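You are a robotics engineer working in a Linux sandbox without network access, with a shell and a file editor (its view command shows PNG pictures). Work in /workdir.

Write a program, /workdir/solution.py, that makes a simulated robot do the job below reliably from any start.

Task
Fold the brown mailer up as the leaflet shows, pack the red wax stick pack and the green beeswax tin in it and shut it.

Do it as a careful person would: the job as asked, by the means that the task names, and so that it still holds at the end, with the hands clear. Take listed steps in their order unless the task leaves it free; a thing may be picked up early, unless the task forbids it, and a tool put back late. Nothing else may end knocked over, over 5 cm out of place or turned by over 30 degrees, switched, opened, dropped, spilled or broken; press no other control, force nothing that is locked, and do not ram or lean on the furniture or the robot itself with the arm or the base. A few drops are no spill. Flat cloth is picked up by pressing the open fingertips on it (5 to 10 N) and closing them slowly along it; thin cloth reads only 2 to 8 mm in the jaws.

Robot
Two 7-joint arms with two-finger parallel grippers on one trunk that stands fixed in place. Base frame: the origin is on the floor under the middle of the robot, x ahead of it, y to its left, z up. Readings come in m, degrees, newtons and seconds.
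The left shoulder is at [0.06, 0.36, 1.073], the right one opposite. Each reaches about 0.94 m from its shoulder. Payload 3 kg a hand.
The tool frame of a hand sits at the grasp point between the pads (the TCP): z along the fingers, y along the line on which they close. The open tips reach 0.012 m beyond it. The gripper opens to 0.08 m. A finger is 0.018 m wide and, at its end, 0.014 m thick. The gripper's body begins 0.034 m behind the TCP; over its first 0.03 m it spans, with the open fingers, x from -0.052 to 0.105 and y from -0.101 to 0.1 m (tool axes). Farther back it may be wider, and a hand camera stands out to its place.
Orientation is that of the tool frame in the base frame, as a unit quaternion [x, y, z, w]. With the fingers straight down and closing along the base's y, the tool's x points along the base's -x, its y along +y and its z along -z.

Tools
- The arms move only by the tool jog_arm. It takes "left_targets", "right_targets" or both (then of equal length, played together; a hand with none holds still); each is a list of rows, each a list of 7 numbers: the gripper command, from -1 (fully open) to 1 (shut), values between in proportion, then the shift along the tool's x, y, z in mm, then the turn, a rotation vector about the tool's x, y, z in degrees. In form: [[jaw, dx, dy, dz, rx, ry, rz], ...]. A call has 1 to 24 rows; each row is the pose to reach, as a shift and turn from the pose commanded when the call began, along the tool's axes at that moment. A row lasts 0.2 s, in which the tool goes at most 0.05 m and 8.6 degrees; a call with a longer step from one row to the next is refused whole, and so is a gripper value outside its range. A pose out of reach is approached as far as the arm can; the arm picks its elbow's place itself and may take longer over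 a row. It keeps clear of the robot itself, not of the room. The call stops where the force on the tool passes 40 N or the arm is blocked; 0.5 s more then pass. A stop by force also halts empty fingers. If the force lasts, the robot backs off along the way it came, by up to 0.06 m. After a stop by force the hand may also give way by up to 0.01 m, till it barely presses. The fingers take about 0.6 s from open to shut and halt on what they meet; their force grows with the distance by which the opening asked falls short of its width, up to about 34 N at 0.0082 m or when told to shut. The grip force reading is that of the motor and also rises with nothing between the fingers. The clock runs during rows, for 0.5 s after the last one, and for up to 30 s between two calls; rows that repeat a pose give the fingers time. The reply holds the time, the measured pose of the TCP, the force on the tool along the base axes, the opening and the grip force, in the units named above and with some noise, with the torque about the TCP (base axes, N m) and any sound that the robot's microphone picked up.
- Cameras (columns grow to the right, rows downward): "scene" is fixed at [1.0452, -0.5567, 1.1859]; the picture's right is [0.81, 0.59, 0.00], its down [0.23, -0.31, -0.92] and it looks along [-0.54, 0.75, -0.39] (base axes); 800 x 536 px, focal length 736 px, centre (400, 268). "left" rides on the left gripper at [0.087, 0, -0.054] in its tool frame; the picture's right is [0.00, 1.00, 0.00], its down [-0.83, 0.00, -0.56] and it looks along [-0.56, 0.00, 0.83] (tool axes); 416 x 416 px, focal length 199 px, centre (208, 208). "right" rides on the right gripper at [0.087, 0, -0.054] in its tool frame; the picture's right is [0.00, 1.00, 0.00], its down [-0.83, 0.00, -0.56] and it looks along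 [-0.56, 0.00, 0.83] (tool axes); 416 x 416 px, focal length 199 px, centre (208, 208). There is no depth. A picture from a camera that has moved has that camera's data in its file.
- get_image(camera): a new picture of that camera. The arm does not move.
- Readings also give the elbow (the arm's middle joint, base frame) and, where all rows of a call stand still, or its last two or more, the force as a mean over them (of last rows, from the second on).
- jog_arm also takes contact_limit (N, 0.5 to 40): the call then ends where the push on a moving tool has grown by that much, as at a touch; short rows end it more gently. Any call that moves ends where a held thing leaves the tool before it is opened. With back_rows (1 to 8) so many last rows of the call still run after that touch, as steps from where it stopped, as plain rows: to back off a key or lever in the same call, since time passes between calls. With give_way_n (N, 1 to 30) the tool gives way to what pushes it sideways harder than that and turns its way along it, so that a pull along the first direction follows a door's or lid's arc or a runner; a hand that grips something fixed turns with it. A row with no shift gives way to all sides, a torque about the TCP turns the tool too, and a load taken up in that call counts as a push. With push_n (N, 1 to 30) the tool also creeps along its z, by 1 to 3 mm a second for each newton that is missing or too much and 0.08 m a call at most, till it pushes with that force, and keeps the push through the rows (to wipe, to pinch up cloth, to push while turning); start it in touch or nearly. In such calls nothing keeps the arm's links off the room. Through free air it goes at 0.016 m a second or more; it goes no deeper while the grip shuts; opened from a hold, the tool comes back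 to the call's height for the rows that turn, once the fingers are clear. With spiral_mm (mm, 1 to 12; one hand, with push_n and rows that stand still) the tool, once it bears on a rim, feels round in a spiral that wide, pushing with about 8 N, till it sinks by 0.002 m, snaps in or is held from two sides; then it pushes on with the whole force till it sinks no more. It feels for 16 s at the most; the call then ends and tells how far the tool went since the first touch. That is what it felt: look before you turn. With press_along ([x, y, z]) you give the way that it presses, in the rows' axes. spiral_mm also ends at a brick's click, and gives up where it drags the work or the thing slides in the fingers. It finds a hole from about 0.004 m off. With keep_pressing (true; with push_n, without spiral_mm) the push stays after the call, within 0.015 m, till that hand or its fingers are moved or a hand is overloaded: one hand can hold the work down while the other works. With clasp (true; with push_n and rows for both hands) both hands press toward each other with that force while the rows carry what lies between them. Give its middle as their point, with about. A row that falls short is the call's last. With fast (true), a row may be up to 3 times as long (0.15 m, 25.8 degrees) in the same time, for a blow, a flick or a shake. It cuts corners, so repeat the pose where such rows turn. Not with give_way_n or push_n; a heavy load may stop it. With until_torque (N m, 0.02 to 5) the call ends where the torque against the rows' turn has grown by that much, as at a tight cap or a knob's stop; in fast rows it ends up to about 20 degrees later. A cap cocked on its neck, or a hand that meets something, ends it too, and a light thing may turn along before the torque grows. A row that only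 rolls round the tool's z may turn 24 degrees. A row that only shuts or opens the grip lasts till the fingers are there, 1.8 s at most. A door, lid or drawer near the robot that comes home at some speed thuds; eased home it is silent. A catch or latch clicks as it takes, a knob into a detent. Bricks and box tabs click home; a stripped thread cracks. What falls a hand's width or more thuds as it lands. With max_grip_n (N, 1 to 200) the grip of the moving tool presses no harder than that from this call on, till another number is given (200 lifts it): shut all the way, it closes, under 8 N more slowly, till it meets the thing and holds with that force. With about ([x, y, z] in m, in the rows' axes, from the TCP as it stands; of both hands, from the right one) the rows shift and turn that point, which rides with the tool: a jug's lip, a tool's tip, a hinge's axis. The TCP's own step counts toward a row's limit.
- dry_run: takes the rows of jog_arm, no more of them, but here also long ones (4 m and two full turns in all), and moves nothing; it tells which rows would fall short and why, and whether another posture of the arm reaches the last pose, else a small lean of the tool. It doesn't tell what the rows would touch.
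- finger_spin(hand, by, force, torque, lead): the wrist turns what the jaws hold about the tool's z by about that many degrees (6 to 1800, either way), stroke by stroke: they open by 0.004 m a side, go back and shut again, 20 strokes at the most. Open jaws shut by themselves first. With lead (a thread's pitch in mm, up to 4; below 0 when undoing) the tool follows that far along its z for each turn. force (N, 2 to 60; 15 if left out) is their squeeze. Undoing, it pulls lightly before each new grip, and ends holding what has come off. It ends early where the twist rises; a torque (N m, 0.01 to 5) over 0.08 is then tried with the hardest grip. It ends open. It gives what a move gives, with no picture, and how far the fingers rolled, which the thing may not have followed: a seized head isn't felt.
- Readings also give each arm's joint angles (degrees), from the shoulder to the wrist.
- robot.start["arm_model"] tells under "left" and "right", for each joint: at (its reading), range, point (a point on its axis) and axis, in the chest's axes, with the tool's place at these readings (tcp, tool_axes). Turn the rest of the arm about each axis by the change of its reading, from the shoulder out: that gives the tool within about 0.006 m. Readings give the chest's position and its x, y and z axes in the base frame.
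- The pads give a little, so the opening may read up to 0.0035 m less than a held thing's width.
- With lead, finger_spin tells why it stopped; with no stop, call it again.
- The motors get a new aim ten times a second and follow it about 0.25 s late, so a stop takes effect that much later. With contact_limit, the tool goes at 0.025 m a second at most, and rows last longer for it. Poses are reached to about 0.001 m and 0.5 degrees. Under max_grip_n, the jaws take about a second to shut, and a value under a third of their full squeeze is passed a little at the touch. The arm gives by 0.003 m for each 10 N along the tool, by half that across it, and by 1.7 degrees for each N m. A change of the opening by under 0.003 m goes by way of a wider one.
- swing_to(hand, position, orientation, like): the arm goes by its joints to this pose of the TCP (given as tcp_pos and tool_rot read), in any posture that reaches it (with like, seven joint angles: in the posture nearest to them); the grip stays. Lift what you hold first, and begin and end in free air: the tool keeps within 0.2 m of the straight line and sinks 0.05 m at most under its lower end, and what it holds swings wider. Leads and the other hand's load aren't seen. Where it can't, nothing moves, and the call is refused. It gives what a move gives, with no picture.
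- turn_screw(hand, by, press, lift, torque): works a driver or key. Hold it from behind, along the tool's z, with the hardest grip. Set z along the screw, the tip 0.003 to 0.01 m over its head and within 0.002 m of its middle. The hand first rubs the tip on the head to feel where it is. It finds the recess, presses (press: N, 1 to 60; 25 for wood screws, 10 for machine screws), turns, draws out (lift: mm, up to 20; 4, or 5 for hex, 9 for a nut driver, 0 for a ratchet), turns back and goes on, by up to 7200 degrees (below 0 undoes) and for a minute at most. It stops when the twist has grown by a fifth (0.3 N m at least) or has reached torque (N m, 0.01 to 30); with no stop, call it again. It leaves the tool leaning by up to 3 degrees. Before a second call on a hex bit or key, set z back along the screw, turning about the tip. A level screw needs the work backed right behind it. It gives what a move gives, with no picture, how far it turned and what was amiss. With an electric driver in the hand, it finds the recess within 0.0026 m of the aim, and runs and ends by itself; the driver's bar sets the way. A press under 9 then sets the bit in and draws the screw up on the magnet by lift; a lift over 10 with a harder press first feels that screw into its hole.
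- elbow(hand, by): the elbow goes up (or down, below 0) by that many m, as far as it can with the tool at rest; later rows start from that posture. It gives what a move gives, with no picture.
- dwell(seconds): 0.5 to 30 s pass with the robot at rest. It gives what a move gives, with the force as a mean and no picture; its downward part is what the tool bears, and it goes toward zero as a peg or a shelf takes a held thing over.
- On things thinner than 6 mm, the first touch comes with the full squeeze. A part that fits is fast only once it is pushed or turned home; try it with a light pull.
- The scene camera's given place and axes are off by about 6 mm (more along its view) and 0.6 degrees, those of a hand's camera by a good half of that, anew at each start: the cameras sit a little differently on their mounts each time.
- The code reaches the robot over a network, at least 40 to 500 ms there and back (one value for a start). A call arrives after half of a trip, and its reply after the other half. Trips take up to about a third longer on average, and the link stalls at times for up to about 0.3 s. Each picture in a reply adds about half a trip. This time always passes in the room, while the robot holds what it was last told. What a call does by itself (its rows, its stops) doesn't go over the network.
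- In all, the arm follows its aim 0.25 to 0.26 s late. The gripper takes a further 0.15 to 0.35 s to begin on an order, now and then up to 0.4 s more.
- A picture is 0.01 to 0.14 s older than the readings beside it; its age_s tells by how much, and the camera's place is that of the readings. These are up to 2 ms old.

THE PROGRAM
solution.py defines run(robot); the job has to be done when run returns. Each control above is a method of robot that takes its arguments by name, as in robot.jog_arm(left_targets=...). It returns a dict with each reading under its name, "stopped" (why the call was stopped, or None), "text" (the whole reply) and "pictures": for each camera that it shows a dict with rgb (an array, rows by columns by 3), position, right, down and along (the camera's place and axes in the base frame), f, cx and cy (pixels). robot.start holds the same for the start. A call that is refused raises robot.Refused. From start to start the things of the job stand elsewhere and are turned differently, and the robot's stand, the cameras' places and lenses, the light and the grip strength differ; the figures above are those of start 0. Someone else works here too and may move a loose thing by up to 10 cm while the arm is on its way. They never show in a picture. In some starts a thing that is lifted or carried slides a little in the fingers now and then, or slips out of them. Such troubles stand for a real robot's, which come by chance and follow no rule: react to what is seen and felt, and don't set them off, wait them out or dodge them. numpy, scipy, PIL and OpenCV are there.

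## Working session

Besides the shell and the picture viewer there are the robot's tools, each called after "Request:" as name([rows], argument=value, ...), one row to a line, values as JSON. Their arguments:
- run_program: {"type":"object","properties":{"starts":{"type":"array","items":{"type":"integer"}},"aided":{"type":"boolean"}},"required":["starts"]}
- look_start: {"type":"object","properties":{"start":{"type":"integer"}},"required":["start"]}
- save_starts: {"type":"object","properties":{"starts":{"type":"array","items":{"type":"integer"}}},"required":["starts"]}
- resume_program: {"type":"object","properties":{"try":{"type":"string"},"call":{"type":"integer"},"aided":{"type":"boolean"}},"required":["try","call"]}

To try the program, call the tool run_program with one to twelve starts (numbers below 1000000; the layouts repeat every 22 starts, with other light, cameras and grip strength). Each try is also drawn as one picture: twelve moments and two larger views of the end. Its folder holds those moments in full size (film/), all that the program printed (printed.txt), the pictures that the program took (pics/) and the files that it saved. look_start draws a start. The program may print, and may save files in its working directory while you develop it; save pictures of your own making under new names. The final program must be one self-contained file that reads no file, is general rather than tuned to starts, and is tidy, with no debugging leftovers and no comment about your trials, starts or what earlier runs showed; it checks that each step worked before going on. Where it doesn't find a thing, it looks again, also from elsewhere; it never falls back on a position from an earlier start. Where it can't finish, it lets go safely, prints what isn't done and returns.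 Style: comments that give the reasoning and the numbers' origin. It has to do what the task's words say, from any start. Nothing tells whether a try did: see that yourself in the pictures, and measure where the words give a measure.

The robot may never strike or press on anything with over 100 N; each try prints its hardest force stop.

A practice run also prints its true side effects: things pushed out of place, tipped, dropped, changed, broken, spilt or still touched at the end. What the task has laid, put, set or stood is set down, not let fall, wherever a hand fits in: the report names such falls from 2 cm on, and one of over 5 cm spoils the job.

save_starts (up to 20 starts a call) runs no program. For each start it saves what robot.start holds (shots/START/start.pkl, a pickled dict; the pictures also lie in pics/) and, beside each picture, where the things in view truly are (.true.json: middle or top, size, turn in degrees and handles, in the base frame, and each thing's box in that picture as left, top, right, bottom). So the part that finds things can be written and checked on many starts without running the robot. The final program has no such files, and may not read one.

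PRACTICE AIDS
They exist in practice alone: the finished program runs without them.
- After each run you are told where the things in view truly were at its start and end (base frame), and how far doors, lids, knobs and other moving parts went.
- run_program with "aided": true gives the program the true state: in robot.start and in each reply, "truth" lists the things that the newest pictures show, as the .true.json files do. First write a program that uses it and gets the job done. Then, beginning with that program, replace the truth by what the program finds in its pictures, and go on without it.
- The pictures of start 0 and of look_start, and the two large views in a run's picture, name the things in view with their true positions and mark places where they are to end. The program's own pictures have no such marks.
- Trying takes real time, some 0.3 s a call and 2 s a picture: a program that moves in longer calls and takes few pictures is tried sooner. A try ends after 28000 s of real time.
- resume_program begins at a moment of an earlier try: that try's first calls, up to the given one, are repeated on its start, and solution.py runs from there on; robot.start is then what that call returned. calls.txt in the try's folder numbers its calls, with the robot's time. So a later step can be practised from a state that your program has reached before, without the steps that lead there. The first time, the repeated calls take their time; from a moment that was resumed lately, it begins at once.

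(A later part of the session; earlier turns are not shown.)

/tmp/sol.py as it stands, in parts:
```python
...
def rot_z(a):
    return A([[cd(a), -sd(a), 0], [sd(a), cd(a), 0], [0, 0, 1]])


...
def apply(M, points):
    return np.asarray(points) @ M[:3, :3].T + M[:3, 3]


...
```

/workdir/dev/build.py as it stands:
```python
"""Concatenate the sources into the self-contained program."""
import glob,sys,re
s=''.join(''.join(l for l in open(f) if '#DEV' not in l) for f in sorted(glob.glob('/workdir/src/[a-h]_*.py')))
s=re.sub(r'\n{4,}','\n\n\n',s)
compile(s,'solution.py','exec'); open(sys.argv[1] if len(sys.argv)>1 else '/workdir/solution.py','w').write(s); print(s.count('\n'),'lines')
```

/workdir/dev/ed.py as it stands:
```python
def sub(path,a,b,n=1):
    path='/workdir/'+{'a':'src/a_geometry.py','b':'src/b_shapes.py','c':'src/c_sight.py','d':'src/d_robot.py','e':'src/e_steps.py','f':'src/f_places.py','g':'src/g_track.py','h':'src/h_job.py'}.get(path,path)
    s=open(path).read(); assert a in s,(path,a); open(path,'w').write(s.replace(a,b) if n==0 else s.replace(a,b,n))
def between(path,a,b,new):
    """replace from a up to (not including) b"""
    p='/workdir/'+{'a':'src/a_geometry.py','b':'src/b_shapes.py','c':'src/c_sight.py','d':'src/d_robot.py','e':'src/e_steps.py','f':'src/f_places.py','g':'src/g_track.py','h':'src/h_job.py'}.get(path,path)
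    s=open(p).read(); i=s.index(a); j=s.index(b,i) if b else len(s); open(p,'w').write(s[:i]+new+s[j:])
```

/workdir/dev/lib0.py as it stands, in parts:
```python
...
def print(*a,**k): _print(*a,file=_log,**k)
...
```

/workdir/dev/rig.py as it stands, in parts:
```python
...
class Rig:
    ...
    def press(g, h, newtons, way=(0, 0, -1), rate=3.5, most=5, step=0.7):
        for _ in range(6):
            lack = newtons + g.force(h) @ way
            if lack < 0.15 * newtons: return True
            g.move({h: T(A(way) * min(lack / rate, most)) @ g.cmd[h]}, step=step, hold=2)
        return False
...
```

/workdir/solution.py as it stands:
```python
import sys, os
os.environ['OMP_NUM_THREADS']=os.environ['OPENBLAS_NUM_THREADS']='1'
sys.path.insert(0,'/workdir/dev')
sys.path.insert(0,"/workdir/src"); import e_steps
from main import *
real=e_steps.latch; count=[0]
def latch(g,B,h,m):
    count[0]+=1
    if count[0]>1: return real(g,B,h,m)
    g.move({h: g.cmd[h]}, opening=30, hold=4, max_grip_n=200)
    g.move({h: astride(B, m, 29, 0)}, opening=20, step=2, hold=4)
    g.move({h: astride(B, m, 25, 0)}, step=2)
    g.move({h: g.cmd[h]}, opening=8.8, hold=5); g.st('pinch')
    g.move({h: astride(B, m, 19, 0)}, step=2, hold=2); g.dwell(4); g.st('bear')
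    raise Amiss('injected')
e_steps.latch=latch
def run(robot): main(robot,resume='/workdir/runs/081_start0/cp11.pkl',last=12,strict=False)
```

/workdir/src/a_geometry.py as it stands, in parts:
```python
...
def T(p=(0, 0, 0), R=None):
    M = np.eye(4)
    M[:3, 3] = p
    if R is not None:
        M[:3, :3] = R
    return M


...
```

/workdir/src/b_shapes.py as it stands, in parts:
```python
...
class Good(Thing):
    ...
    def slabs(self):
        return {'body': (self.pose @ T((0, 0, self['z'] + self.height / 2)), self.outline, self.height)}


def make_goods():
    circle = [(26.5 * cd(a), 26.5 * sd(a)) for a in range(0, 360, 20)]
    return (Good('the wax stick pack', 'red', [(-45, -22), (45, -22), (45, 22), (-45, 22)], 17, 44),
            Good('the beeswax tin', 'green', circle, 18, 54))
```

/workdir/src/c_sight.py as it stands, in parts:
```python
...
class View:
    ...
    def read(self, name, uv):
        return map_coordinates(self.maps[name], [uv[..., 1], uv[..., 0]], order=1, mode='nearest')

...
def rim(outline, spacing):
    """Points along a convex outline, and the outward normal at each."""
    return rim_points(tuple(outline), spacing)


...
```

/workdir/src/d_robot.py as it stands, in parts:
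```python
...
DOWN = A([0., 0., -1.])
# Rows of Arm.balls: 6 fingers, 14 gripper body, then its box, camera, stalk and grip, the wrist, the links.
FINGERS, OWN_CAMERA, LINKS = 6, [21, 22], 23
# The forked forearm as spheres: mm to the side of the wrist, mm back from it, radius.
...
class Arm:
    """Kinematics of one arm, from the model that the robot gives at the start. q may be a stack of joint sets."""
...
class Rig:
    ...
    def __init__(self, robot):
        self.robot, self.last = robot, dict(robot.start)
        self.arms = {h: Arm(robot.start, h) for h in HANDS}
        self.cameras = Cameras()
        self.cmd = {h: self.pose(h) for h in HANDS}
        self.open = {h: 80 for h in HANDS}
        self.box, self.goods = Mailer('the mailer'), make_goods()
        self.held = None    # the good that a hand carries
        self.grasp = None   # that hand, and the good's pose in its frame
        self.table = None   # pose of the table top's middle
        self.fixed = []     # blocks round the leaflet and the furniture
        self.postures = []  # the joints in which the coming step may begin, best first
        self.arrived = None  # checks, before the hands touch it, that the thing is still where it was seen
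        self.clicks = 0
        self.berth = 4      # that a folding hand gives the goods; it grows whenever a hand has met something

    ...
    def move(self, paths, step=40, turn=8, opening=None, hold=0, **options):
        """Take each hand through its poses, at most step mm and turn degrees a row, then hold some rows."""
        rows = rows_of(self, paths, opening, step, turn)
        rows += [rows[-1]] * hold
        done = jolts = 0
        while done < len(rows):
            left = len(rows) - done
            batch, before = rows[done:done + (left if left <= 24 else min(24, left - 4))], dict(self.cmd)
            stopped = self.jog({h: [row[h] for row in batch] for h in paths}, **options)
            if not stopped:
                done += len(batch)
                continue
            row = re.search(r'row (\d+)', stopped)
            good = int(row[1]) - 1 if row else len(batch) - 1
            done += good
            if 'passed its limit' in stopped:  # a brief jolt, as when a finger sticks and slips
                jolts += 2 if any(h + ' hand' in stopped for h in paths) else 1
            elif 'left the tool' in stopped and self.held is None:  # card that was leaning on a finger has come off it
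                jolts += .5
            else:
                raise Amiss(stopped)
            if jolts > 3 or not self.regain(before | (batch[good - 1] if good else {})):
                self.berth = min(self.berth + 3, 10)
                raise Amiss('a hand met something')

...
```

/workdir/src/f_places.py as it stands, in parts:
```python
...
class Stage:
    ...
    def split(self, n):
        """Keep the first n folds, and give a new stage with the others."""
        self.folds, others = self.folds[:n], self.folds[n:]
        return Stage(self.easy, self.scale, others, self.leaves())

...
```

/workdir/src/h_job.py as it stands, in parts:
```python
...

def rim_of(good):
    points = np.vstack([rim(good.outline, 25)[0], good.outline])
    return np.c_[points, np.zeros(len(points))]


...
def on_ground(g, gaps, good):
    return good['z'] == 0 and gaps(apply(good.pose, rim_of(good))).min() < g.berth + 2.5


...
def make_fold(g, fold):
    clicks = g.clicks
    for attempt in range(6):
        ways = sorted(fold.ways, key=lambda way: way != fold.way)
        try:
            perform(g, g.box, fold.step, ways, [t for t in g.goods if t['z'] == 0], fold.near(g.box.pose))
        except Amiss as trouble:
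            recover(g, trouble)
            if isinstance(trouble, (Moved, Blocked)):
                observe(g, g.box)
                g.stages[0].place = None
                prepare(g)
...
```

```bash
cd /workdir; cat src/c_sight.py
```

```text
from b_shapes import *  #DEV


# ---------------------------------------------------------------------------------------------
# Sight
# ---------------------------------------------------------------------------------------------

class Camera:
    """What is learnt about a camera: its colour cast and how it really sits on its mount."""

    def __init__(self, name):
        self.name = name
        self.grey = None
        self.error = np.zeros(6)  # shift (mm) and turn (degrees) in the camera's own axes

    def balance(self, colours, percentile):
        """Take for grey those of the colours that pass this percentile in blue."""
        if len(colours) > 50:
            colours = colours[colours[:, 2] >= np.percentile(colours[:, 2], percentile)]
            self.grey = np.median(colours / colours.mean(1, keepdims=True), 0)
        elif self.grey is None:
            self.grey = np.ones(3)


class Cameras(dict):
    def __init__(self):
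        super().__init__({name: Camera(name) for name in ('scene', *HANDS)})
        # The square root of the information on their errors; at first what the robot's description says.
        self.root = np.diag(1 / np.outer((1, .6, .6), (5, 5, 8, .5, .5, .5)).ravel())
        self.errors = np.zeros(18)


def blobs(tint, faintest):
    """The filled outlines of tinted patches. Print makes holes in them, and glare pales them."""
    inside = tint > .4 * np.maximum(cv2.dilate(tint, np.ones((7, 7))), faintest)
    filled = np.zeros(tint.shape, np.uint8)
    for outline in cv2.findContours(inside.astype(np.uint8), cv2.RETR_EXTERNAL, cv2.CHAIN_APPROX_NONE)[0]:
        if len(outline) > 20 and tint[outline[:, 0, 1], outline[:, 0, 0]].max() > .6 * faintest:
            cv2.fillConvexPoly(filled, cv2.convexHull(outline), 1)
    return cv2.GaussianBlur(filled.astype(np.float32), (0, 0), .7)


class View:
    """One picture, with the spheres of the robot that may stand in its way."""

    def __init__(self, camera, picture, balls):
        self.camera, self.balls = camera, balls
        self.blocks = []  # other things that may hide the one looked for
        self.given = T(A(picture['position']) * 1000, A([picture[k] for k in ('right', 'down', 'along')]).T)
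        self.f, self.centre = picture['f'], A([picture['cx'], picture['cy']]) - .5
        self.rgb = cv2.GaussianBlur(np.asarray(picture['rgb'], np.float32), (0, 0), .7)
        self.size = self.rgb.shape[:2]
        if camera.grey is None:
            # A first guess: in front of the robot, what is brightest in blue is the grey table.
            camera.balance(self.colours(grid(np.arange(350, 750, 6), np.arange(-250, 250, 6), TABLE)), 90)
        self.develop()

    def colours(self, points):
        uv, seen = self.visible(points)
        return self.rgb[tuple(np.round(uv[seen]).astype(int).T[::-1])]

    def develop(self):
        r, g, b = np.moveaxis(self.rgb / self.camera.grey, 2, 0)
        # (warm, red) is about (.21, .085) for the card, (.4, .3) for the pack and (0, -.16) for the tin.
        warm, red = (r - b) / (r + b + 8), (r - g) / (r + g + 8)
        green = (g - (r + b) / 2) / (r + g + 30)
        plain = (np.abs(warm) < .1) & (b > np.percentile(b, 60))
        light = np.log(r + g + b + 8)
        # The card's cut edges show their flutes as a dark line.
        cut = cv2.GaussianBlur(cv2.morphologyEx(light, cv2.MORPH_BLACKHAT, np.ones((9, 9))), (0, 0), 1) * (warm > .1)
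        # The colour maps give 0 for the table and 1 for the thing.
        self.maps = dict(brown=np.clip((warm - 3 * np.maximum(red - .16, 0)) / .21, -.3, 1.4),
                         red=blobs((red - .45 * np.maximum(warm, 0)) * (r + g) / (r + g + 25), .06),
                         green=blobs(green - (np.median(green[plain]) if plain.any() else 0), .05),
                         cut=np.minimum(cut / .25, 1.3), light=light, warm=warm, trust=np.ones_like(light))

    def pose(self, error=None):
        e = self.camera.error if error is None else error
        return self.given @ T(e[:3], Rotation.from_rotvec(np.radians(e[3:])).as_matrix())

    def project(self, points, error=None):
        """Pixels (column, row) of the points, and which of them fall inside the picture."""
        p = apply(inv(self.pose(error)), points)
        uv = self.centre + self.f * p[..., :2] / np.maximum(p[..., 2:], 1)
        return uv, (p[..., 2] > 15) & (uv > 1).all(-1) & (uv < A(self.size[::-1]) - 2).all(-1)

    def visible(self, points):
        uv, seen = self.project(points)
        eye = self.pose()[:3, 3]
        rays = np.asarray(points)[seen] - eye
        reach = np.linalg.norm(rays, axis=1, keepdims=True)
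        to = self.balls[:, :3] - eye
        along = (rays / reach) @ to.T
        blocked = ((along < reach) & ((to ** 2).sum(1) - np.maximum(along, 0) ** 2 < (self.balls[:, 3] + 4) ** 2)).any(1)
        blocked |= crossed(self.blocks, eye, rays).any(0)
        seen[seen] = ~blocked
        return uv, seen

    def mask(self, slabs):
        """The pixels that the slabs cover."""
        mask = np.zeros(self.size, np.uint8)
        for F, outline, thickness in slabs:
            hull = apply(F, [(*q, z * thickness / 2) for q in np.vstack([rim(outline, 30)[0], outline]) for z in (-1, 1)])
            hull = hull[apply(inv(self.pose()), hull)[:, 2] > 15]
            if len(hull) > 2:
                px = np.clip(self.project(hull)[0], -4000, 4000)
                cv2.fillConvexPoly(mask, cv2.convexHull(np.round(px * 4).astype(np.int32)), 1, shift=2)
        return mask

    def read(self, name, uv):
        return map_coordinates(self.maps[name], [uv[..., 1], uv[..., 0]], order=1, mode='nearest')

    def at(self, name, points):
        """A map's values where the points show; nan where they don't."""
        uv, seen = self.visible(points)
        return np.where(seen, self.read(name, uv), np.nan)


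def pooled(values):
    """Mean over the first axis that passes over nan; 0 where all are."""
    return np.nansum(values, 0) / np.maximum(np.isfinite(values).sum(0), 1)


def lowest(values):
    return np.nan_to_num(np.fmin.reduce(values))


def agreed(values):
    """High only where most views agree, yet not undone by a single one."""
    return (pooled(values) + lowest(values)) / 2


def rim(outline, spacing):
    """Points along a convex outline, and the outward normal at each."""
    return rim_points(tuple(outline), spacing)


@functools.cache
def rim_points(outline, spacing):
    a = A(outline, float)
    points, normals = [], []
    for p, q in zip(a, np.roll(a, -1, 0)):
        n = A([q[1] - p[1], p[0] - q[0]]) / np.linalg.norm(q - p)
        count = max(1, round(np.linalg.norm(q - p) / spacing))
        points += [p + (q - p) * (k + .5) / count for k in range(count)]
        normals += [n * np.sign(n @ (p - a.mean(0)))] * count
    return A(points), A(normals)


def contour(view, slabs, spacing):
    """Where the thing's silhouette should lie in a view.

    Gives for each point on it the number of its slab, its place in that slab's frame, its pixel and
    the outward direction in the picture."""
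    eye = view.pose()[:3, 3]
    mask = view.mask(slabs)
    found = []
    for i, (F, outline, thickness) in enumerate(slabs):
        p, n = rim(outline, spacing)
        e = apply(inv(F), eye)
        for z in (-1, 1):
            # An edge bounds a slab's image where just one of the two faces that meet in it shows.
            edge = (((e[:2] - p) * n).sum(1) > 0) != (z * e[2] > thickness / 2)
            local = np.c_[p[edge], np.full(edge.sum(), z * thickness / 2)]
            tangent = np.c_[-n[edge, 1], n[edge, 0], np.zeros(edge.sum())]
            found.append((np.full(len(local), i), local, apply(F, local), tangent @ F[:3, :3].T))
    index, local, world, tangent = (np.concatenate(k) for k in zip(*found))
    uv, seen = view.visible(world)
    normal = (view.project(world + tangent)[0] - uv)[:, ::-1] * (1, -1)
    normal /= np.linalg.norm(normal, axis=1, keepdims=True) + 1e-9
    inside = [map_coordinates(mask, (uv + k * normal).T[::-1], order=0, mode='nearest') for k in (-5, -2.5, 2.5, 5)]
    behind, ahead = inside[0] + inside[1], inside[2] + inside[3]
    normal[ahead == 2] *= -1
    keep = seen & (np.abs(behind.astype(int) - ahead) == 2)
    return index[keep], local[keep], uv[keep], normal[keep]


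def cut_edges(view, thing, spacing):
    """Where the raised cut edges of the card should show in a view; given as by contour()."""
    eye, found = view.pose()[:3, 3], []
    for i, (F, outline, _) in enumerate(thing.slabs().values()):
        local, out = (np.c_[a, np.zeros(len(a))] for a in rim(outline, spacing))
        found.append((np.full(len(local), i), local, apply(F, local), out @ F[:3, :3].T, cross(out @ F[:3, :3].T, F[:3, 2])))
    index, local, world, out, tangent = (np.concatenate(k) for k in zip(*found))
    # Creases, and edges that lie against another panel, count as hidden by that panel.
    hidden = crossed([(F, half + .8) for F, half in thing.blocks()], eye, world - eye)
    hidden[index, np.arange(len(index))] = False
    uv, seen = view.visible(world)
    keep = seen & ~hidden.any(0) & (world[:, 2] > TABLE + 8) & ((unit(eye - world) * out).sum(1) > .3)
    return index[keep], local[keep], uv[keep], unit((view.project(world + tangent)[0] - uv)[keep, ::-1] * (1, -1) + 1e-9)


def dark_line(view, uv, normal, reach):
    """How far along each normal a cut edge really lies (nan where none does within reach)."""
    t = np.arange(-reach - 2, reach + 2.5, .5)
    across = uv[:, None] + t[:, None] * normal[:, None]
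    profile = np.mean([view.read('cut', across + k * normal[:, None, ::-1] * (1, -1)) for k in (-3, 0, 3)], 0)
    return peak_of(profile, t, reach, .3)


def peak_of(profile, t, reach, least):
    """The middle of each row's highest peak, near ones counting a little more."""
    best = np.argmax(profile * (1 - .3 * (t / reach) ** 2), 1)
    peak = profile[np.arange(len(profile)), best]
    near = np.maximum(profile - .6 * peak[:, None], 0) * (np.abs(t - t[best, None]) < 3)
    return np.where((peak > least) & (np.abs(t[best]) < reach), near @ t / (near.sum(1) + 1e-9), np.nan)


def colour_step(view, colour, uv, normal, reach):
    """How far out along each normal the colour really ends (nan where it doesn't within reach)."""
    t = np.arange(-reach - 4, reach + 4.5, .5)
    profile = view.read(colour, uv[:, None] + t[:, None] * normal[:, None])
    total = np.cumsum(profile, 1)
    inner, outer = (total[:, 7:-9] - total[:, :-16]) / 7, (total[:, 15:-1] - total[:, 8:-8]) / 7
    return peak_of(np.where(inner > .55, inner - outer, 0), t[8:-8], reach, .4)


def fit(thing, views, spread, reaches, learn=None):
    """Lay the thing's silhouette on the edges of its colour, by least squares.

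    spread: the numbers of its state that are free, with how far off each may be. reaches: how far
    (mm) edges are sought in each round. learn: the Cameras, if their errors are to be found too.
    Returns the share of the expected edge points that were found and fit, and their number."""
    keys, n = list(spread), len(spread)
    cameras = list(learn.values()) if learn else []
    root = block_diag(np.diag([1 / spread[k] for k in keys]), *([learn.root] if learn else []))
    first = np.concatenate([[thing[k] for k in keys], learn.errors if learn else []])
    for reach in reaches:
        slabs = list(thing.slabs().values())
        frames = [A([F for F, _, _ in slabs])]
        for k in keys:
            thing.state[k] = thing[k] + .1
            frames.append(A([F for F, _, _ in thing.slabs().values()]))
            thing.state[k] -= .1
        now = np.concatenate([[thing[k] for k in keys]] + [c.error for c in cameras])
        rows, misses, good, expected = [root], [root @ (first - now)], 0, 0
        for v, cuts in itertools.product(views, (False, True) if thing.colour == 'brown' else (False,)):
            index, local, uv, normal = cut_edges(v, thing, 8) if cuts else contour(v, slabs, 8 if len(slabs) > 1 else 4)
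            if len(uv) < 6:
                continue
            world = [np.einsum('nij,nj->ni', F[index, :3, :3], local) + F[index, :3, 3] for F in frames]
            scale = v.f / np.linalg.norm(world[0] - v.pose()[:3, 3], axis=1)  # px per mm
            window = max(3, round(reach * np.median(scale)))
            miss = dark_line(v, uv, normal, window) if cuts else colour_step(v, thing.colour, uv, normal, window)
            moved = [v.project(w)[0] for w in world[1:]]
            for c in cameras:
                moved += [v.project(world[0], c.error + .1 * d)[0] if c is v.camera else uv for d in np.eye(6)]
            # Edges err alike along their length, so each point counts with a generous 2 px and 1 mm.
            # A cut edge has to be 2 px wide to show.
            ok = np.isfinite(miss)
            trust = .6 * (scale > .6) if cuts else v.read('trust', uv)
            weight = (trust / (2 + scale) / np.hypot(1, miss / (.25 * window)) ** 2)[ok]
            rows.append(np.stack([((q - uv) * normal).sum(1) for q in moved], 1)[ok] / .1 * weight[:, None])
            misses.append(miss[ok] * weight)
            if not cuts:
                good += (np.abs(miss) < 1.2 + 1.3 * scale).sum()
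                expected += len(uv)
        now += np.linalg.lstsq(np.vstack(rows), np.concatenate(misses), rcond=None)[0]
        thing.state.update(zip(keys, now))
        for c, error in zip(cameras, now[n:].reshape(-1, 6)):
            c.error = error
    if learn:
        learn.root, learn.errors = np.linalg.qr(np.vstack(rows), 'r')[n:, n:], now[n:]
    return good / max(expected, 1), good


def search(views, colour, points, weights, yaws, cell, around=(600, 0), within=550, pool=pooled):
    """Slide and turn a pattern over the table: (how well it fits the colour at best, the pose).

    The pattern is a set of points that should show the colour (weight > 0) or not (weight < 0)."""
    half = int(np.linalg.norm(points[:, :2], axis=1).max() / cell) + 1
    xs, ys = (c + cell * np.arange(-half - within // cell, half + within // cell + 1) for c in around)
    levels = {z: pool(np.minimum([v.at(colour, grid(xs, ys, TABLE + z)) for v in views], 1) - .4).astype(np.float32)
              for z in set(points[:, 2])}
    best = -np.inf, None
    for yaw in yaws:
        cells = np.round(points @ rot_z(yaw).T / cell).astype(int)[:, :2] + half
        match = 0
        for z, plan in levels.items():
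            kernel, level = np.zeros((2 * half + 1,) * 2, np.float32), points[:, 2] == z
            np.add.at(kernel, tuple(cells[level].T), weights[level])
            match = match + cv2.matchTemplate(plan, kernel, cv2.TM_CCORR)
        i, j = np.unravel_index(match.argmax(), match.shape)
        if match[i, j] > best[0]:
            best = match[i, j], on_table(xs[i + half], ys[j + half], yaw)
    return best[0] / weights[weights > 0].sum(), best[1]


def pattern_of(thing, spacing, band):
    """The plan of a flat thing as a pattern: +1 on it, -1 in a band round it."""
    slabs = [(inv(thing.pose) @ F, outline, thickness) for F, outline, thickness in thing.slabs().values()]
    corners = [apply(F, np.c_[outline, np.zeros(len(outline))])[:, 1::-1] for F, outline, _ in slabs]
    half = int((np.abs(np.vstack(corners)).max() + band) / spacing) + 1
    plan = np.zeros((2 * half + 1,) * 2, np.uint8)
    for c in corners:
        cv2.fillConvexPoly(plan, np.round((c / spacing + half) * 8).astype(np.int32), 1, shift=3)
    weights = 2. * plan - cv2.dilate(plan, np.ones((2 * round(band / spacing) + 1,) * 2))
    steps = np.arange(-half, half + 1) * spacing
    return grid(steps, steps, .8 * slabs[0][2])[weights != 0], weights[weights != 0]


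def find_leaflet(views):
    """The pose of the leaflet's foot. Its board shows three rows of three brown drawings."""
    board = grid(np.arange(-204, 205, 6), np.arange(0, 271, 15)).reshape(-1, 3)
    dx, dy = wrap(board[:, 0], 137), wrap(board[:, 1] - 45, 90)
    drawn = np.hypot(dx / np.where(board[:, 1] < 90, 50, 34), dy / 32) < 1
    pattern = board @ rot_x(LEAFLET_SLOPE).T, np.where(drawn, 1., -.5)
    _, M = search(views, 'brown', *pattern, range(-190, 11, 5), 14)
    return search(views, 'brown', *pattern, yaw_of(M) + np.arange(-5, 6), 4, M[:2, 3], 24)


def find_table(views, leaflet, things):
    """The pose of the middle of the table top: a smooth, grey, bright area with the leaflet at its back."""
    near = apply(leaflet, grid(np.arange(-200, 200, 8), np.arange(-300, -20, 8)))
    for v in views:
        light, bare = v.maps['light'], v.at('brown', near) < .3
        level = np.median(v.at('light', near)[bare]) if bare.any() else np.nan
        smooth = cv2.GaussianBlur(light, (0, 0), 1)
        speckle = cv2.GaussianBlur(cv2.medianBlur(np.abs(smooth - cv2.GaussianBlur(light, (0, 0), 4)), 5), (0, 0), 2)
        top = v.maps['table'] = np.clip(1.6 - np.abs(light - level) / .5 - np.abs(v.maps['warm']) / .2 - speckle / .02, 0, 1)
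        edge = v.maps['edge'] = np.minimum(np.hypot(*np.gradient(smooth)) / .06, 1)
        covered = cv2.dilate(v.mask(s for thing in things for s in thing.slabs().values()), np.ones((9, 9))) > 0
        hidden = v.mask([(leaflet @ T(R=rot_x(LEAFLET_SLOPE)), rectangle(215, 310), 10)]) > 0
        top[covered] = 1
        top[hidden] = edge[hidden | covered] = np.nan
    points = grid(*(np.arange(-h - 45, h + 46, 10) for h in TABLE_HALF)).reshape(-1, 3)
    out = (np.abs(points[:, :2]) - TABLE_HALF).max(1)
    _, M = search(views, 'table', points, np.where(out > 0, -1., np.where(out > -50, 1., .3)),
                  yaw_of(leaflet) + np.arange(-12, 13, 3), 5, apply(leaflet, (0, -165, 0))[:2], 140)
    # Its front and left edge stand free, and being in its plane they show at the same place in all views.
    w, d = TABLE_HALF
    edges = np.vstack([grid(np.arange(-w, w, 3), [-d])[:, 0], grid([-w], np.arange(-d, d - 100, 3))[0]])
    return search(views, 'edge', edges, np.ones(len(edges)), yaw_of(M) + np.arange(-16, 17), 3, M[:2, 3], 75, lowest)[1]
```

```bash
cd /workdir/dev; cat fake.py; export OMP_NUM_THREADS=1; timeout 400 python3 fake.py 6 2>&1 | cut -c1-200 | tail -70
```

```text
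"""Kinematic stand-in for the job's planning, offline."""
import sys,os; os.chdir('/tmp'); sys.path.insert(0,'/workdir/dev')
import main,h_job,e_steps
from main import *
import tp
class F(DRig):
    def pose(s,h): return s.cmd[h] if hasattr(s,'cmd') else super().pose(h)
    def joints(s,h): return s.q[h]
    def width(s,h): return s.held.width-1 if s.held else s.open[h] if hasattr(s,'open') else 80
    def force(s,h): return A([0,0,3.])
    def jog(s,rows,**k):
        for h,ps in rows.items():
            for M in ps:
                s.q[h],e=s.arms[h].inverse(s.q[h],M)
                if e>4: s.short=max(s.short,e)
            s.cmd[h]=ps[-1]
    def press(s,*a,**k): pass
    def dwell(s,t): pass
    def st(s,*a): pass
    def record(s,*a,**k): pass
    def checkpoint(s,n): pass
    def take(s,r): return r
    def note(s,*a):
        if verbose or 'TROUBLE' in a[0]: print(*a)
        if 'aside' in a[0]: s.out.append(a[0].split()[1][0]+'('+','.join(a[0].split()[3::2])+')')
        if 'routes' in a[0] and any(r[1]<10 for r in a[1]): s.out.append('!'+str(min(r[1] for r in a[1])))
    def begin(s,step,M,margin,way):
        s.drawn.append((step.__name__,[(t.colour,list(t.slabs().values())) for t in (s.box,*s.goods)]))
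        s.out.append(''.join(w[:2] for w in step.__name__.split('_'))+f'{margin:.0f}'+('*' if step.__name__[:2] in('dr','sl') else ''))
        if verbose: print('==',step.__name__,round(margin),[a for a in way if isinstance(a,(str,int,tuple))])
verbose=sys.argv[1]=='v'
e_steps.latch=lambda *a:0
def track(g,thing,views,expect={},**k):
    thing.state.update(expect); return True
def latch(g,*a): g.clicks+=1
h_job.track=track; h_job.slid=lambda *a:0; h_job.glance=lambda g:[]; h_job.survey=lambda g:0; e_steps.latch=latch
for i in map(int,sys.argv[2:]):
    o=tp.setup(i); r=o.robot; r.Refused=KeyError; g=F(r); g.q={h:o.joints(h) for h in HANDS}; g.table,g.fixed,g.box,g.goods=o.table,o.fixed,o.box,o.goods; g.out=[]; g.drawn=[]; g.short=0; g.stages=make_stages(); g.lastheld=None
    def swing(hand,position,like,orientation): g.q[hand]=A(like); g.cmd[hand]=g.arms[hand].forward(A(like))[0]
    r.swing_to=lambda **k: swing(**k) or {'stopped':None}; t=time.time()
    try: g.out+=[str(int(go(g,stations(g,a)))) for a in(65,135)]; g.to_pack=list(g.goods); do_job(g)
    except (Stop,Amiss) as e: g.out.append(repr(e)); g.drawn.append(('end',[(t.colour,list(t.slabs().values())) for t in (g.box,*g.goods)])); g.out.append(str([A([*s.place[:2,3],yaw_of(s.place)]).round().tolist() for s in g.stages if s.place is not None]))
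    print(i,*g.out,f'short {g.short:.0f} {time.time()-t:.0f}s',flush=True)
    im=np.full((270,280,3),255,np.uint8); px=lambda p:np.round((apply(inv(g.table),p)[:,:2]*(1,-1)+(420,380))/3).astype(np.int32)
    cv2.polylines(im,[px(apply(g.table,[(a*305,b*285,0) for a,b in((1,1),(1,-1),(-1,-1),(-1,1))]))],1,(0,0,0)); cv2.polylines(im,[px(apply(tp.tables[i][0],[(-210,0,0),(210,0,0),(210,120,0),(-210,120,0)]))],1,(0,0,0))
    for k,(n,ts) in enumerate(g.drawn):
        for c,slabs in ts:
            col={'red':(0,0,255),'green':(0,160,0)}.get(c) or ((190,190,190) if k==0 else {'start_back':(255,120,0),'crease_front':(0,140,220),'fold_wing':(200,0,200),'end':(0,0,0)}.get(n))
            for F_,o_,_ in slabs if col else []: cv2.polylines(im,[px(apply(F_,np.c_[o_,np.zeros(len(o_))]))],1,col)
    for sy in(360,-360): cv2.circle(im,tuple(px(A([[60,sy,0]]))[0].tolist()),755//3,(200,200,0))
    cv2.putText(im,str(i),(2,16),0,.6,(0,0,0),2); cv2.imwrite(f'/tmp/plan{i}.png',im)
```

```bash
cd /workdir/dev; ./F 11 12 13 14 15 16 17 18 19 20 21
```

```text
TROUBLE the mailer is out of reach
12 seas16 r(22,22,249,30) drbyfr17** !-81 piup17 lain14 piup17 lain14 fowi14 fowi14  27s
11 r(20,20,368,55) seas18 g(38,21,417,30) slbl17*** foea17 drbyfr19* piup17 lain14 piup18 lain14 fowi14 fowi14  41s
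13 seas17 r(46,15,192,33) g(21,21,360,80)*** foea17 foea11 foea19 piup17 lain14 piup18 lain14 fowi14 fowi14  42s
14 stfr15 r(25,25,392,44) g(24,17,73,40)** crfr16 foea14 piup16 lain14 piup16 lain14 fowi14 fowi14  28s
16 seas17 r(29,18,103,53) g(16,16,177,14)** foea14 foea10 rosi16 drbysi17* piup17 lain14 lain14 fowi14 fowi14  55s
15 r(12,12,244,33) g(29,14,259,38)** crfr11 foea19 foea6 foea9* rosi18* lain14 lain12 fowi14 fowi14  77s
17 slbl19* g(23,23,474,30) r(16,16,145,103)* seas18 r(95,20,47,95)** foea18 lain14 lain14 fowi14 fowi14  44s
18 seas13 g(34,16,457,38) drbyfr13** piup17 lain14 lain14 fowi14 fowi14  32s
TROUBLE the mailer is out of reach
19* seas17 g(142,80,23,30)* seas19 r(13,12,17,32)** !-84 piup17 lain14 piup17 lain14 fowi14 fowi14  44s
20 r(45,15,420,122) seas18 g(15,15,64,32)** foea19 foea12 piup12 lain12 lain12 fowi14 fowi14  48s
21 r(20,20,424,63) g(50,20,44,96) slbl13* stfr17* crfr17 foea13** piup18 lain14 piup18 lain14 fowi14 fowi14  112s
```

```bash
cd /workdir/dev; export OMP_NUM_THREADS=1; timeout 400 python3 fake.py v 6 2>&1 | cut -c1-200 | tail -62 & (timeout 400 python3 fake.py v 12 2>&1 | cut -c1-200 | grep -B8 -A8 "TROUBLE" > /tmp/o12); wait; cat /tmp/o12
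```

```text
== set_aside 18 ['left', 0, 0, 12]
  routes [('right', 86, 0, 0), ('left', 66, 0, 0)]
   aside red now 22 then 22 apart 32 edge 40
== set_aside 18 ['left', 270, 0, 12]
  routes [('left', 36, 0, 0)]
   aside green now 23 then 23 apart 32 edge 126
== drag_by_front 22 ['right', 1, 70]
  routes [('left', 46, 0, 70), ('right', 77, 0, 0)]
== start_back 27 ['right']
  routes [('left', 47, 0, 0), ('right', 76, 0, 0)]
== raise_back 22 ['left', 1, -1]
  routes [('left', 65, 0, 0), ('right', 52, 0, 0)]
== crease_back 19 ['left', 1]
  routes [('left', 62, 0, 0), ('right', 40, 0, 0)]
== drag_by_front 22 ['right', 1, 70]
  routes [('left', 52, 0, 0), ('right', 42, 70, 70)]
== crease_front 27 ['right', 1]
  routes [('left', 46, 0, 0), ('right', 65, 0, 0)]
== fold_ear 20 ['right', 1, 1]
  routes [('left', 38, 70, 70), ('right', 39, 70, 0)]
== fold_ear 22 ['right', 1, -1]
  routes [('left', 37, 70, 0), ('right', 51, 70, 0)]
== fold_ear 18 ['left', -1, 1]
  routes [('left', 39, 70, 70), ('right', 55, 0, 70)]
== fold_ear 18 ['left', -1, -1]
  routes [('left', -93, 0, 0), ('right', 37, 70, 0)]
Trouble: the mailer is out of reach
TROUBLE the mailer is out of reach
  routes [('left', 54, 0, 0), ('right', 46, 70, 0)]
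   here [560. -60. -65.] [17, 37, 7, 30]
   spot (590, -30, -85) 0.0 [22, 49, 30, 30]
== drag_by_front 22 ['right', 1, 82]
  routes [('right', 53, 0, 0)]
== fold_ear 22 ['left', -1, -1]
  routes [('left', 80, 0, 0), ('right', 51, 70, 70)]
== square_walls 49 ['left', -1]
  routes [('left', 59, 0, 0), ('right', 37, 70, 0)]
Trouble: the mailer is out of reach
TROUBLE the mailer is out of reach
  routes [('left', 40, 210, 0), ('right', 39, 70, 0)]
   here [590. -30. -85.] [30, 30]
Trouble: the mailer is out of reach
TROUBLE the mailer is out of reach
  routes []
   here [590. -30. -85.] [30, 30]
Trouble: the mailer is out of reach
TROUBLE the mailer is out of reach
  routes []
   here [590. -30. -85.] [30, 30]
Trouble: the mailer is out of reach
TROUBLE the mailer is out of reach
  routes []
   here [590. -30. -85.] [30, 30]
Trouble: the mailer is out of reach
TROUBLE the mailer is out of reach
  routes []
   here [590. -30. -85.] [30, 30]
Trouble: the mailer is out of reach
TROUBLE the mailer is out of reach
  routes []
   here [590. -30. -85.] [30, 30]
6 1 1 stfr29 seas18 r(22,22,32,40) seas18 g(23,23,32,126) drbyfr22* stba27 raba22 crba19 drbyfr22* crfr27 foea20 foea22 foea18 foea18 !-93 drbyfr22* foea22 sqwa49 Stop('the left side wall would not fo
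  routes [('left', 38, 70, 70), ('right', 37, 70, 0)]
== fold_ear 22 ['right', 1, -1]
  routes [('left', 37, 70, 0), ('right', 49, 70, 0)]
== fold_ear 25 ['left', -1, 1]
  routes [('left', 38, 70, 70), ('right', 55, 0, 70)]
== fold_ear 22 ['left', -1, -1]
  routes [('left', -81, 70, 70), ('right', 37, 70, 0)]
Trouble: the mailer is out of reach
TROUBLE the mailer is out of reach
  routes [('left', 60, 0, 0), ('right', 46, 70, 0)]
   here [575. -75. -70.] [22, 23, 30, 30]
== fold_ear 22 ['left', -1, -1]
  routes [('left', 44, 0, 0), ('right', 66, 0, 70)]
== square_walls 23 ['left', -1]
  routes [('left', 36, 0, 0), ('right', 37, 70, 0)]
== roll_side 29 ['left', -1, False]
  routes [('left', 38, 0, 70), ('right', 39, 70, 70)]
```

```bash
cd /workdir/dev; python3 - <<'E'
from ed import *
sub('b','''        return {'body': (self.pose @ T((0, 0, self['z'] + self.height / 2)), self.outline, self.height)}
''','''        return {'body': (self.pose @ T((0, 0, self['z'] + self.height / 2)), self.outline, self.height)}

    def blocks(self):
        (F, half), = super().blocks()
        if self.colour == 'red':
            return [(F, half)]
        return [(F @ T(R=rot_z(a)), half * (1, .414, 1)) for a in (0, 45, 90, 135)]  # together an octagon
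''')
E
export OMP_NUM_THREADS=1; timeout 400 python3 fake.py v 6 2>&1 | cut -c1-200 | tail -32
```

```text
Trouble: the mailer is out of reach
TROUBLE the mailer is out of reach
  routes [('left', 54, 0, 0), ('right', 46, 70, 0)]
   here [560. -60. -65.] [17, 37, 7, 30]
   spot (590, -30, -85) 0.0 [22, 49, 30, 30]
== drag_by_front 22 ['right', 1, 82]
  routes [('right', 53, 0, 0)]
== fold_ear 22 ['left', -1, -1]
  routes [('left', 80, 0, 0), ('right', 51, 70, 70)]
== square_walls 49 ['left', -1]
  routes [('left', 59, 0, 0), ('right', 37, 70, 0)]
== roll_side 30 ['left', -1, False]
  routes [('left', 37, 70, 70), ('right', 39, 70, 70)]
== roll_side 30 ['right', 1, True]
  routes [('left', 34, 70, 0), ('right', 51, 0, 0)]
== drag_by_side 22 ['left', -1]
  routes [('right', 35, 70, 0), ('left', 44, 0, 70)]
== pick_up 22 ['left', 0]
  routes [('left', 54, 70, 0)]
== lay_in 14 ['left', -1]
  routes [('left', 38, 0, 140)]
== pick_up 22 ['left', 270]
  routes [('left', 49, 140, 140)]
== lay_in 14 ['left', -1]
  routes [('left', 38, 0, 280)]
== fold_wing 14 ['right', 1]
  routes [('left', 38, 70, 0), ('right', 42, 0, 140)]
== fold_wing 14 ['left', -1]
  routes [('left', 49, 70, 140), ('right', 49, 140, 70)]
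== shut_lid 50 ['left', -1]
  routes [('right', 47, 70, 140), ('left', 40, 140, 0)]
6 1 1 stfr29 seas18 r(22,22,32,40) seas18 g(23,23,32,126) drbyfr22* stba27 raba22 crba19 drbyfr22* crfr27 foea20 foea22 foea18 foea18 !-93 drbyfr22* foea22 sqwa49 rosi30 rosi30 drbysi22* piup22 lain14
```

```bash
cd /workdir/dev; python3 - <<'E'
from ed import *
sub('d','self.berth = min(self.berth + 3, 10)','self.berth = 8')
sub('d',"# that a folding hand gives the goods; it grows whenever a hand has met something","# that a folding hand gives the goods; wider once a hand has met something")
sub('h','''def rim_of(good):
    points = np.vstack([rim(good.outline, 25)[0], good.outline])''','''def rim_of(good, spacing=25):
    points = np.vstack([rim(good.outline, spacing)[0], good.outline])''')
sub('h',"gaps(apply(good.pose, rim_of(good))).min() < g.berth + 2.5","gaps(apply(good.pose, rim_of(good, 10))).min() < g.berth + 2.5")
E
python3 build.py; cd ..; cat > dev/lint.py <<'E'
"""Undefined and unused names in the built program."""
import ast,builtins,re,sys,symtable
src=open(sys.argv[1] if len(sys.argv)>1 else '/workdir/solution.py').read(); top=symtable.symtable(src,'s','exec')
known={s.get_name() for s in top.get_symbols() if s.is_assigned() or s.is_imported() or s.is_namespace()}|set(dir(builtins))
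def walk(t):
    for s in t.get_symbols():
        if s.is_global() and s.is_referenced() and s.get_name() not in known: print('undefined',s.get_name(),t.get_name())
    for c in t.get_children(): walk(c)
walk(top); tree=ast.parse(src)
for n in ast.walk(tree):
    if isinstance(n,(ast.FunctionDef,ast.ClassDef)) and len(re.findall(r'\b'+n.name+r'\b',src))<2 and not n.name.startswith('__'): print('unused',n.name)
    if isinstance(n,ast.FunctionDef):
        names=[x for x in ast.walk(n) if isinstance(x,ast.Name)]
        for v in {x.id for x in names if isinstance(x.ctx,ast.Store)}|{a.arg for a in n.args.args}:
            if v not in('_','self') and not any(x.id==v and isinstance(x.ctx,ast.Load) for x in names): print('unused local',v,'in',n.name)
for v in known-set(dir(builtins)):
    if len(re.findall(r'\b'+v+r'\b',src))<2: print('unused global',v)
attrs={n.attr for n in ast.walk(tree) if isinstance(n,ast.Attribute) and isinstance(n.ctx,ast.Store)}|{n.name for n in ast.walk(tree) if isinstance(n,ast.FunctionDef)}
print('g. attrs never set:',{n.attr for n in ast.walk(tree) if isinstance(n,ast.Attribute) and isinstance(n.value,ast.Name) and n.value.id in('g','self')}-attrs)
print('longest line',max(map(len,src.split('\n'))))
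E
python3 dev/lint.py; cp -r src /tmp/src_bak_0720
```

```text
2426 lines
unused local g in track_good
unused local attempt in make_fold
unused local newtons in press
unused local seconds in dwell
unused global FINGERS
g. attrs never set: {'real'}
longest line 154
```

```bash
cd /workdir/dev; python3 - <<'E'
from ed import *
sub('d','''# Rows of Arm.balls: 6 fingers, 14 gripper body, then its box, camera, stalk and grip, the wrist, the links.
FINGERS, OWN_CAMERA, LINKS = 6, [21, 22], 23''','''# Rows of Arm.balls: 6 fingers, 14 gripper body, then its box, camera, stalk and grip, the wrist, the links.
OWN_CAMERA, LINKS = [21, 22], 23''')
sub('h','''    for attempt in range(6):
        ways = sorted''','''    for _ in range(6):
        ways = sorted''')
E
grep -n FINGERS *.py | head -3; python3 build.py; python3 lint.py
```

```text
2426 lines
unused local g in track_good
unused local newtons in press
unused local seconds in dwell
g. attrs never set: {'real'}
longest line 154
```

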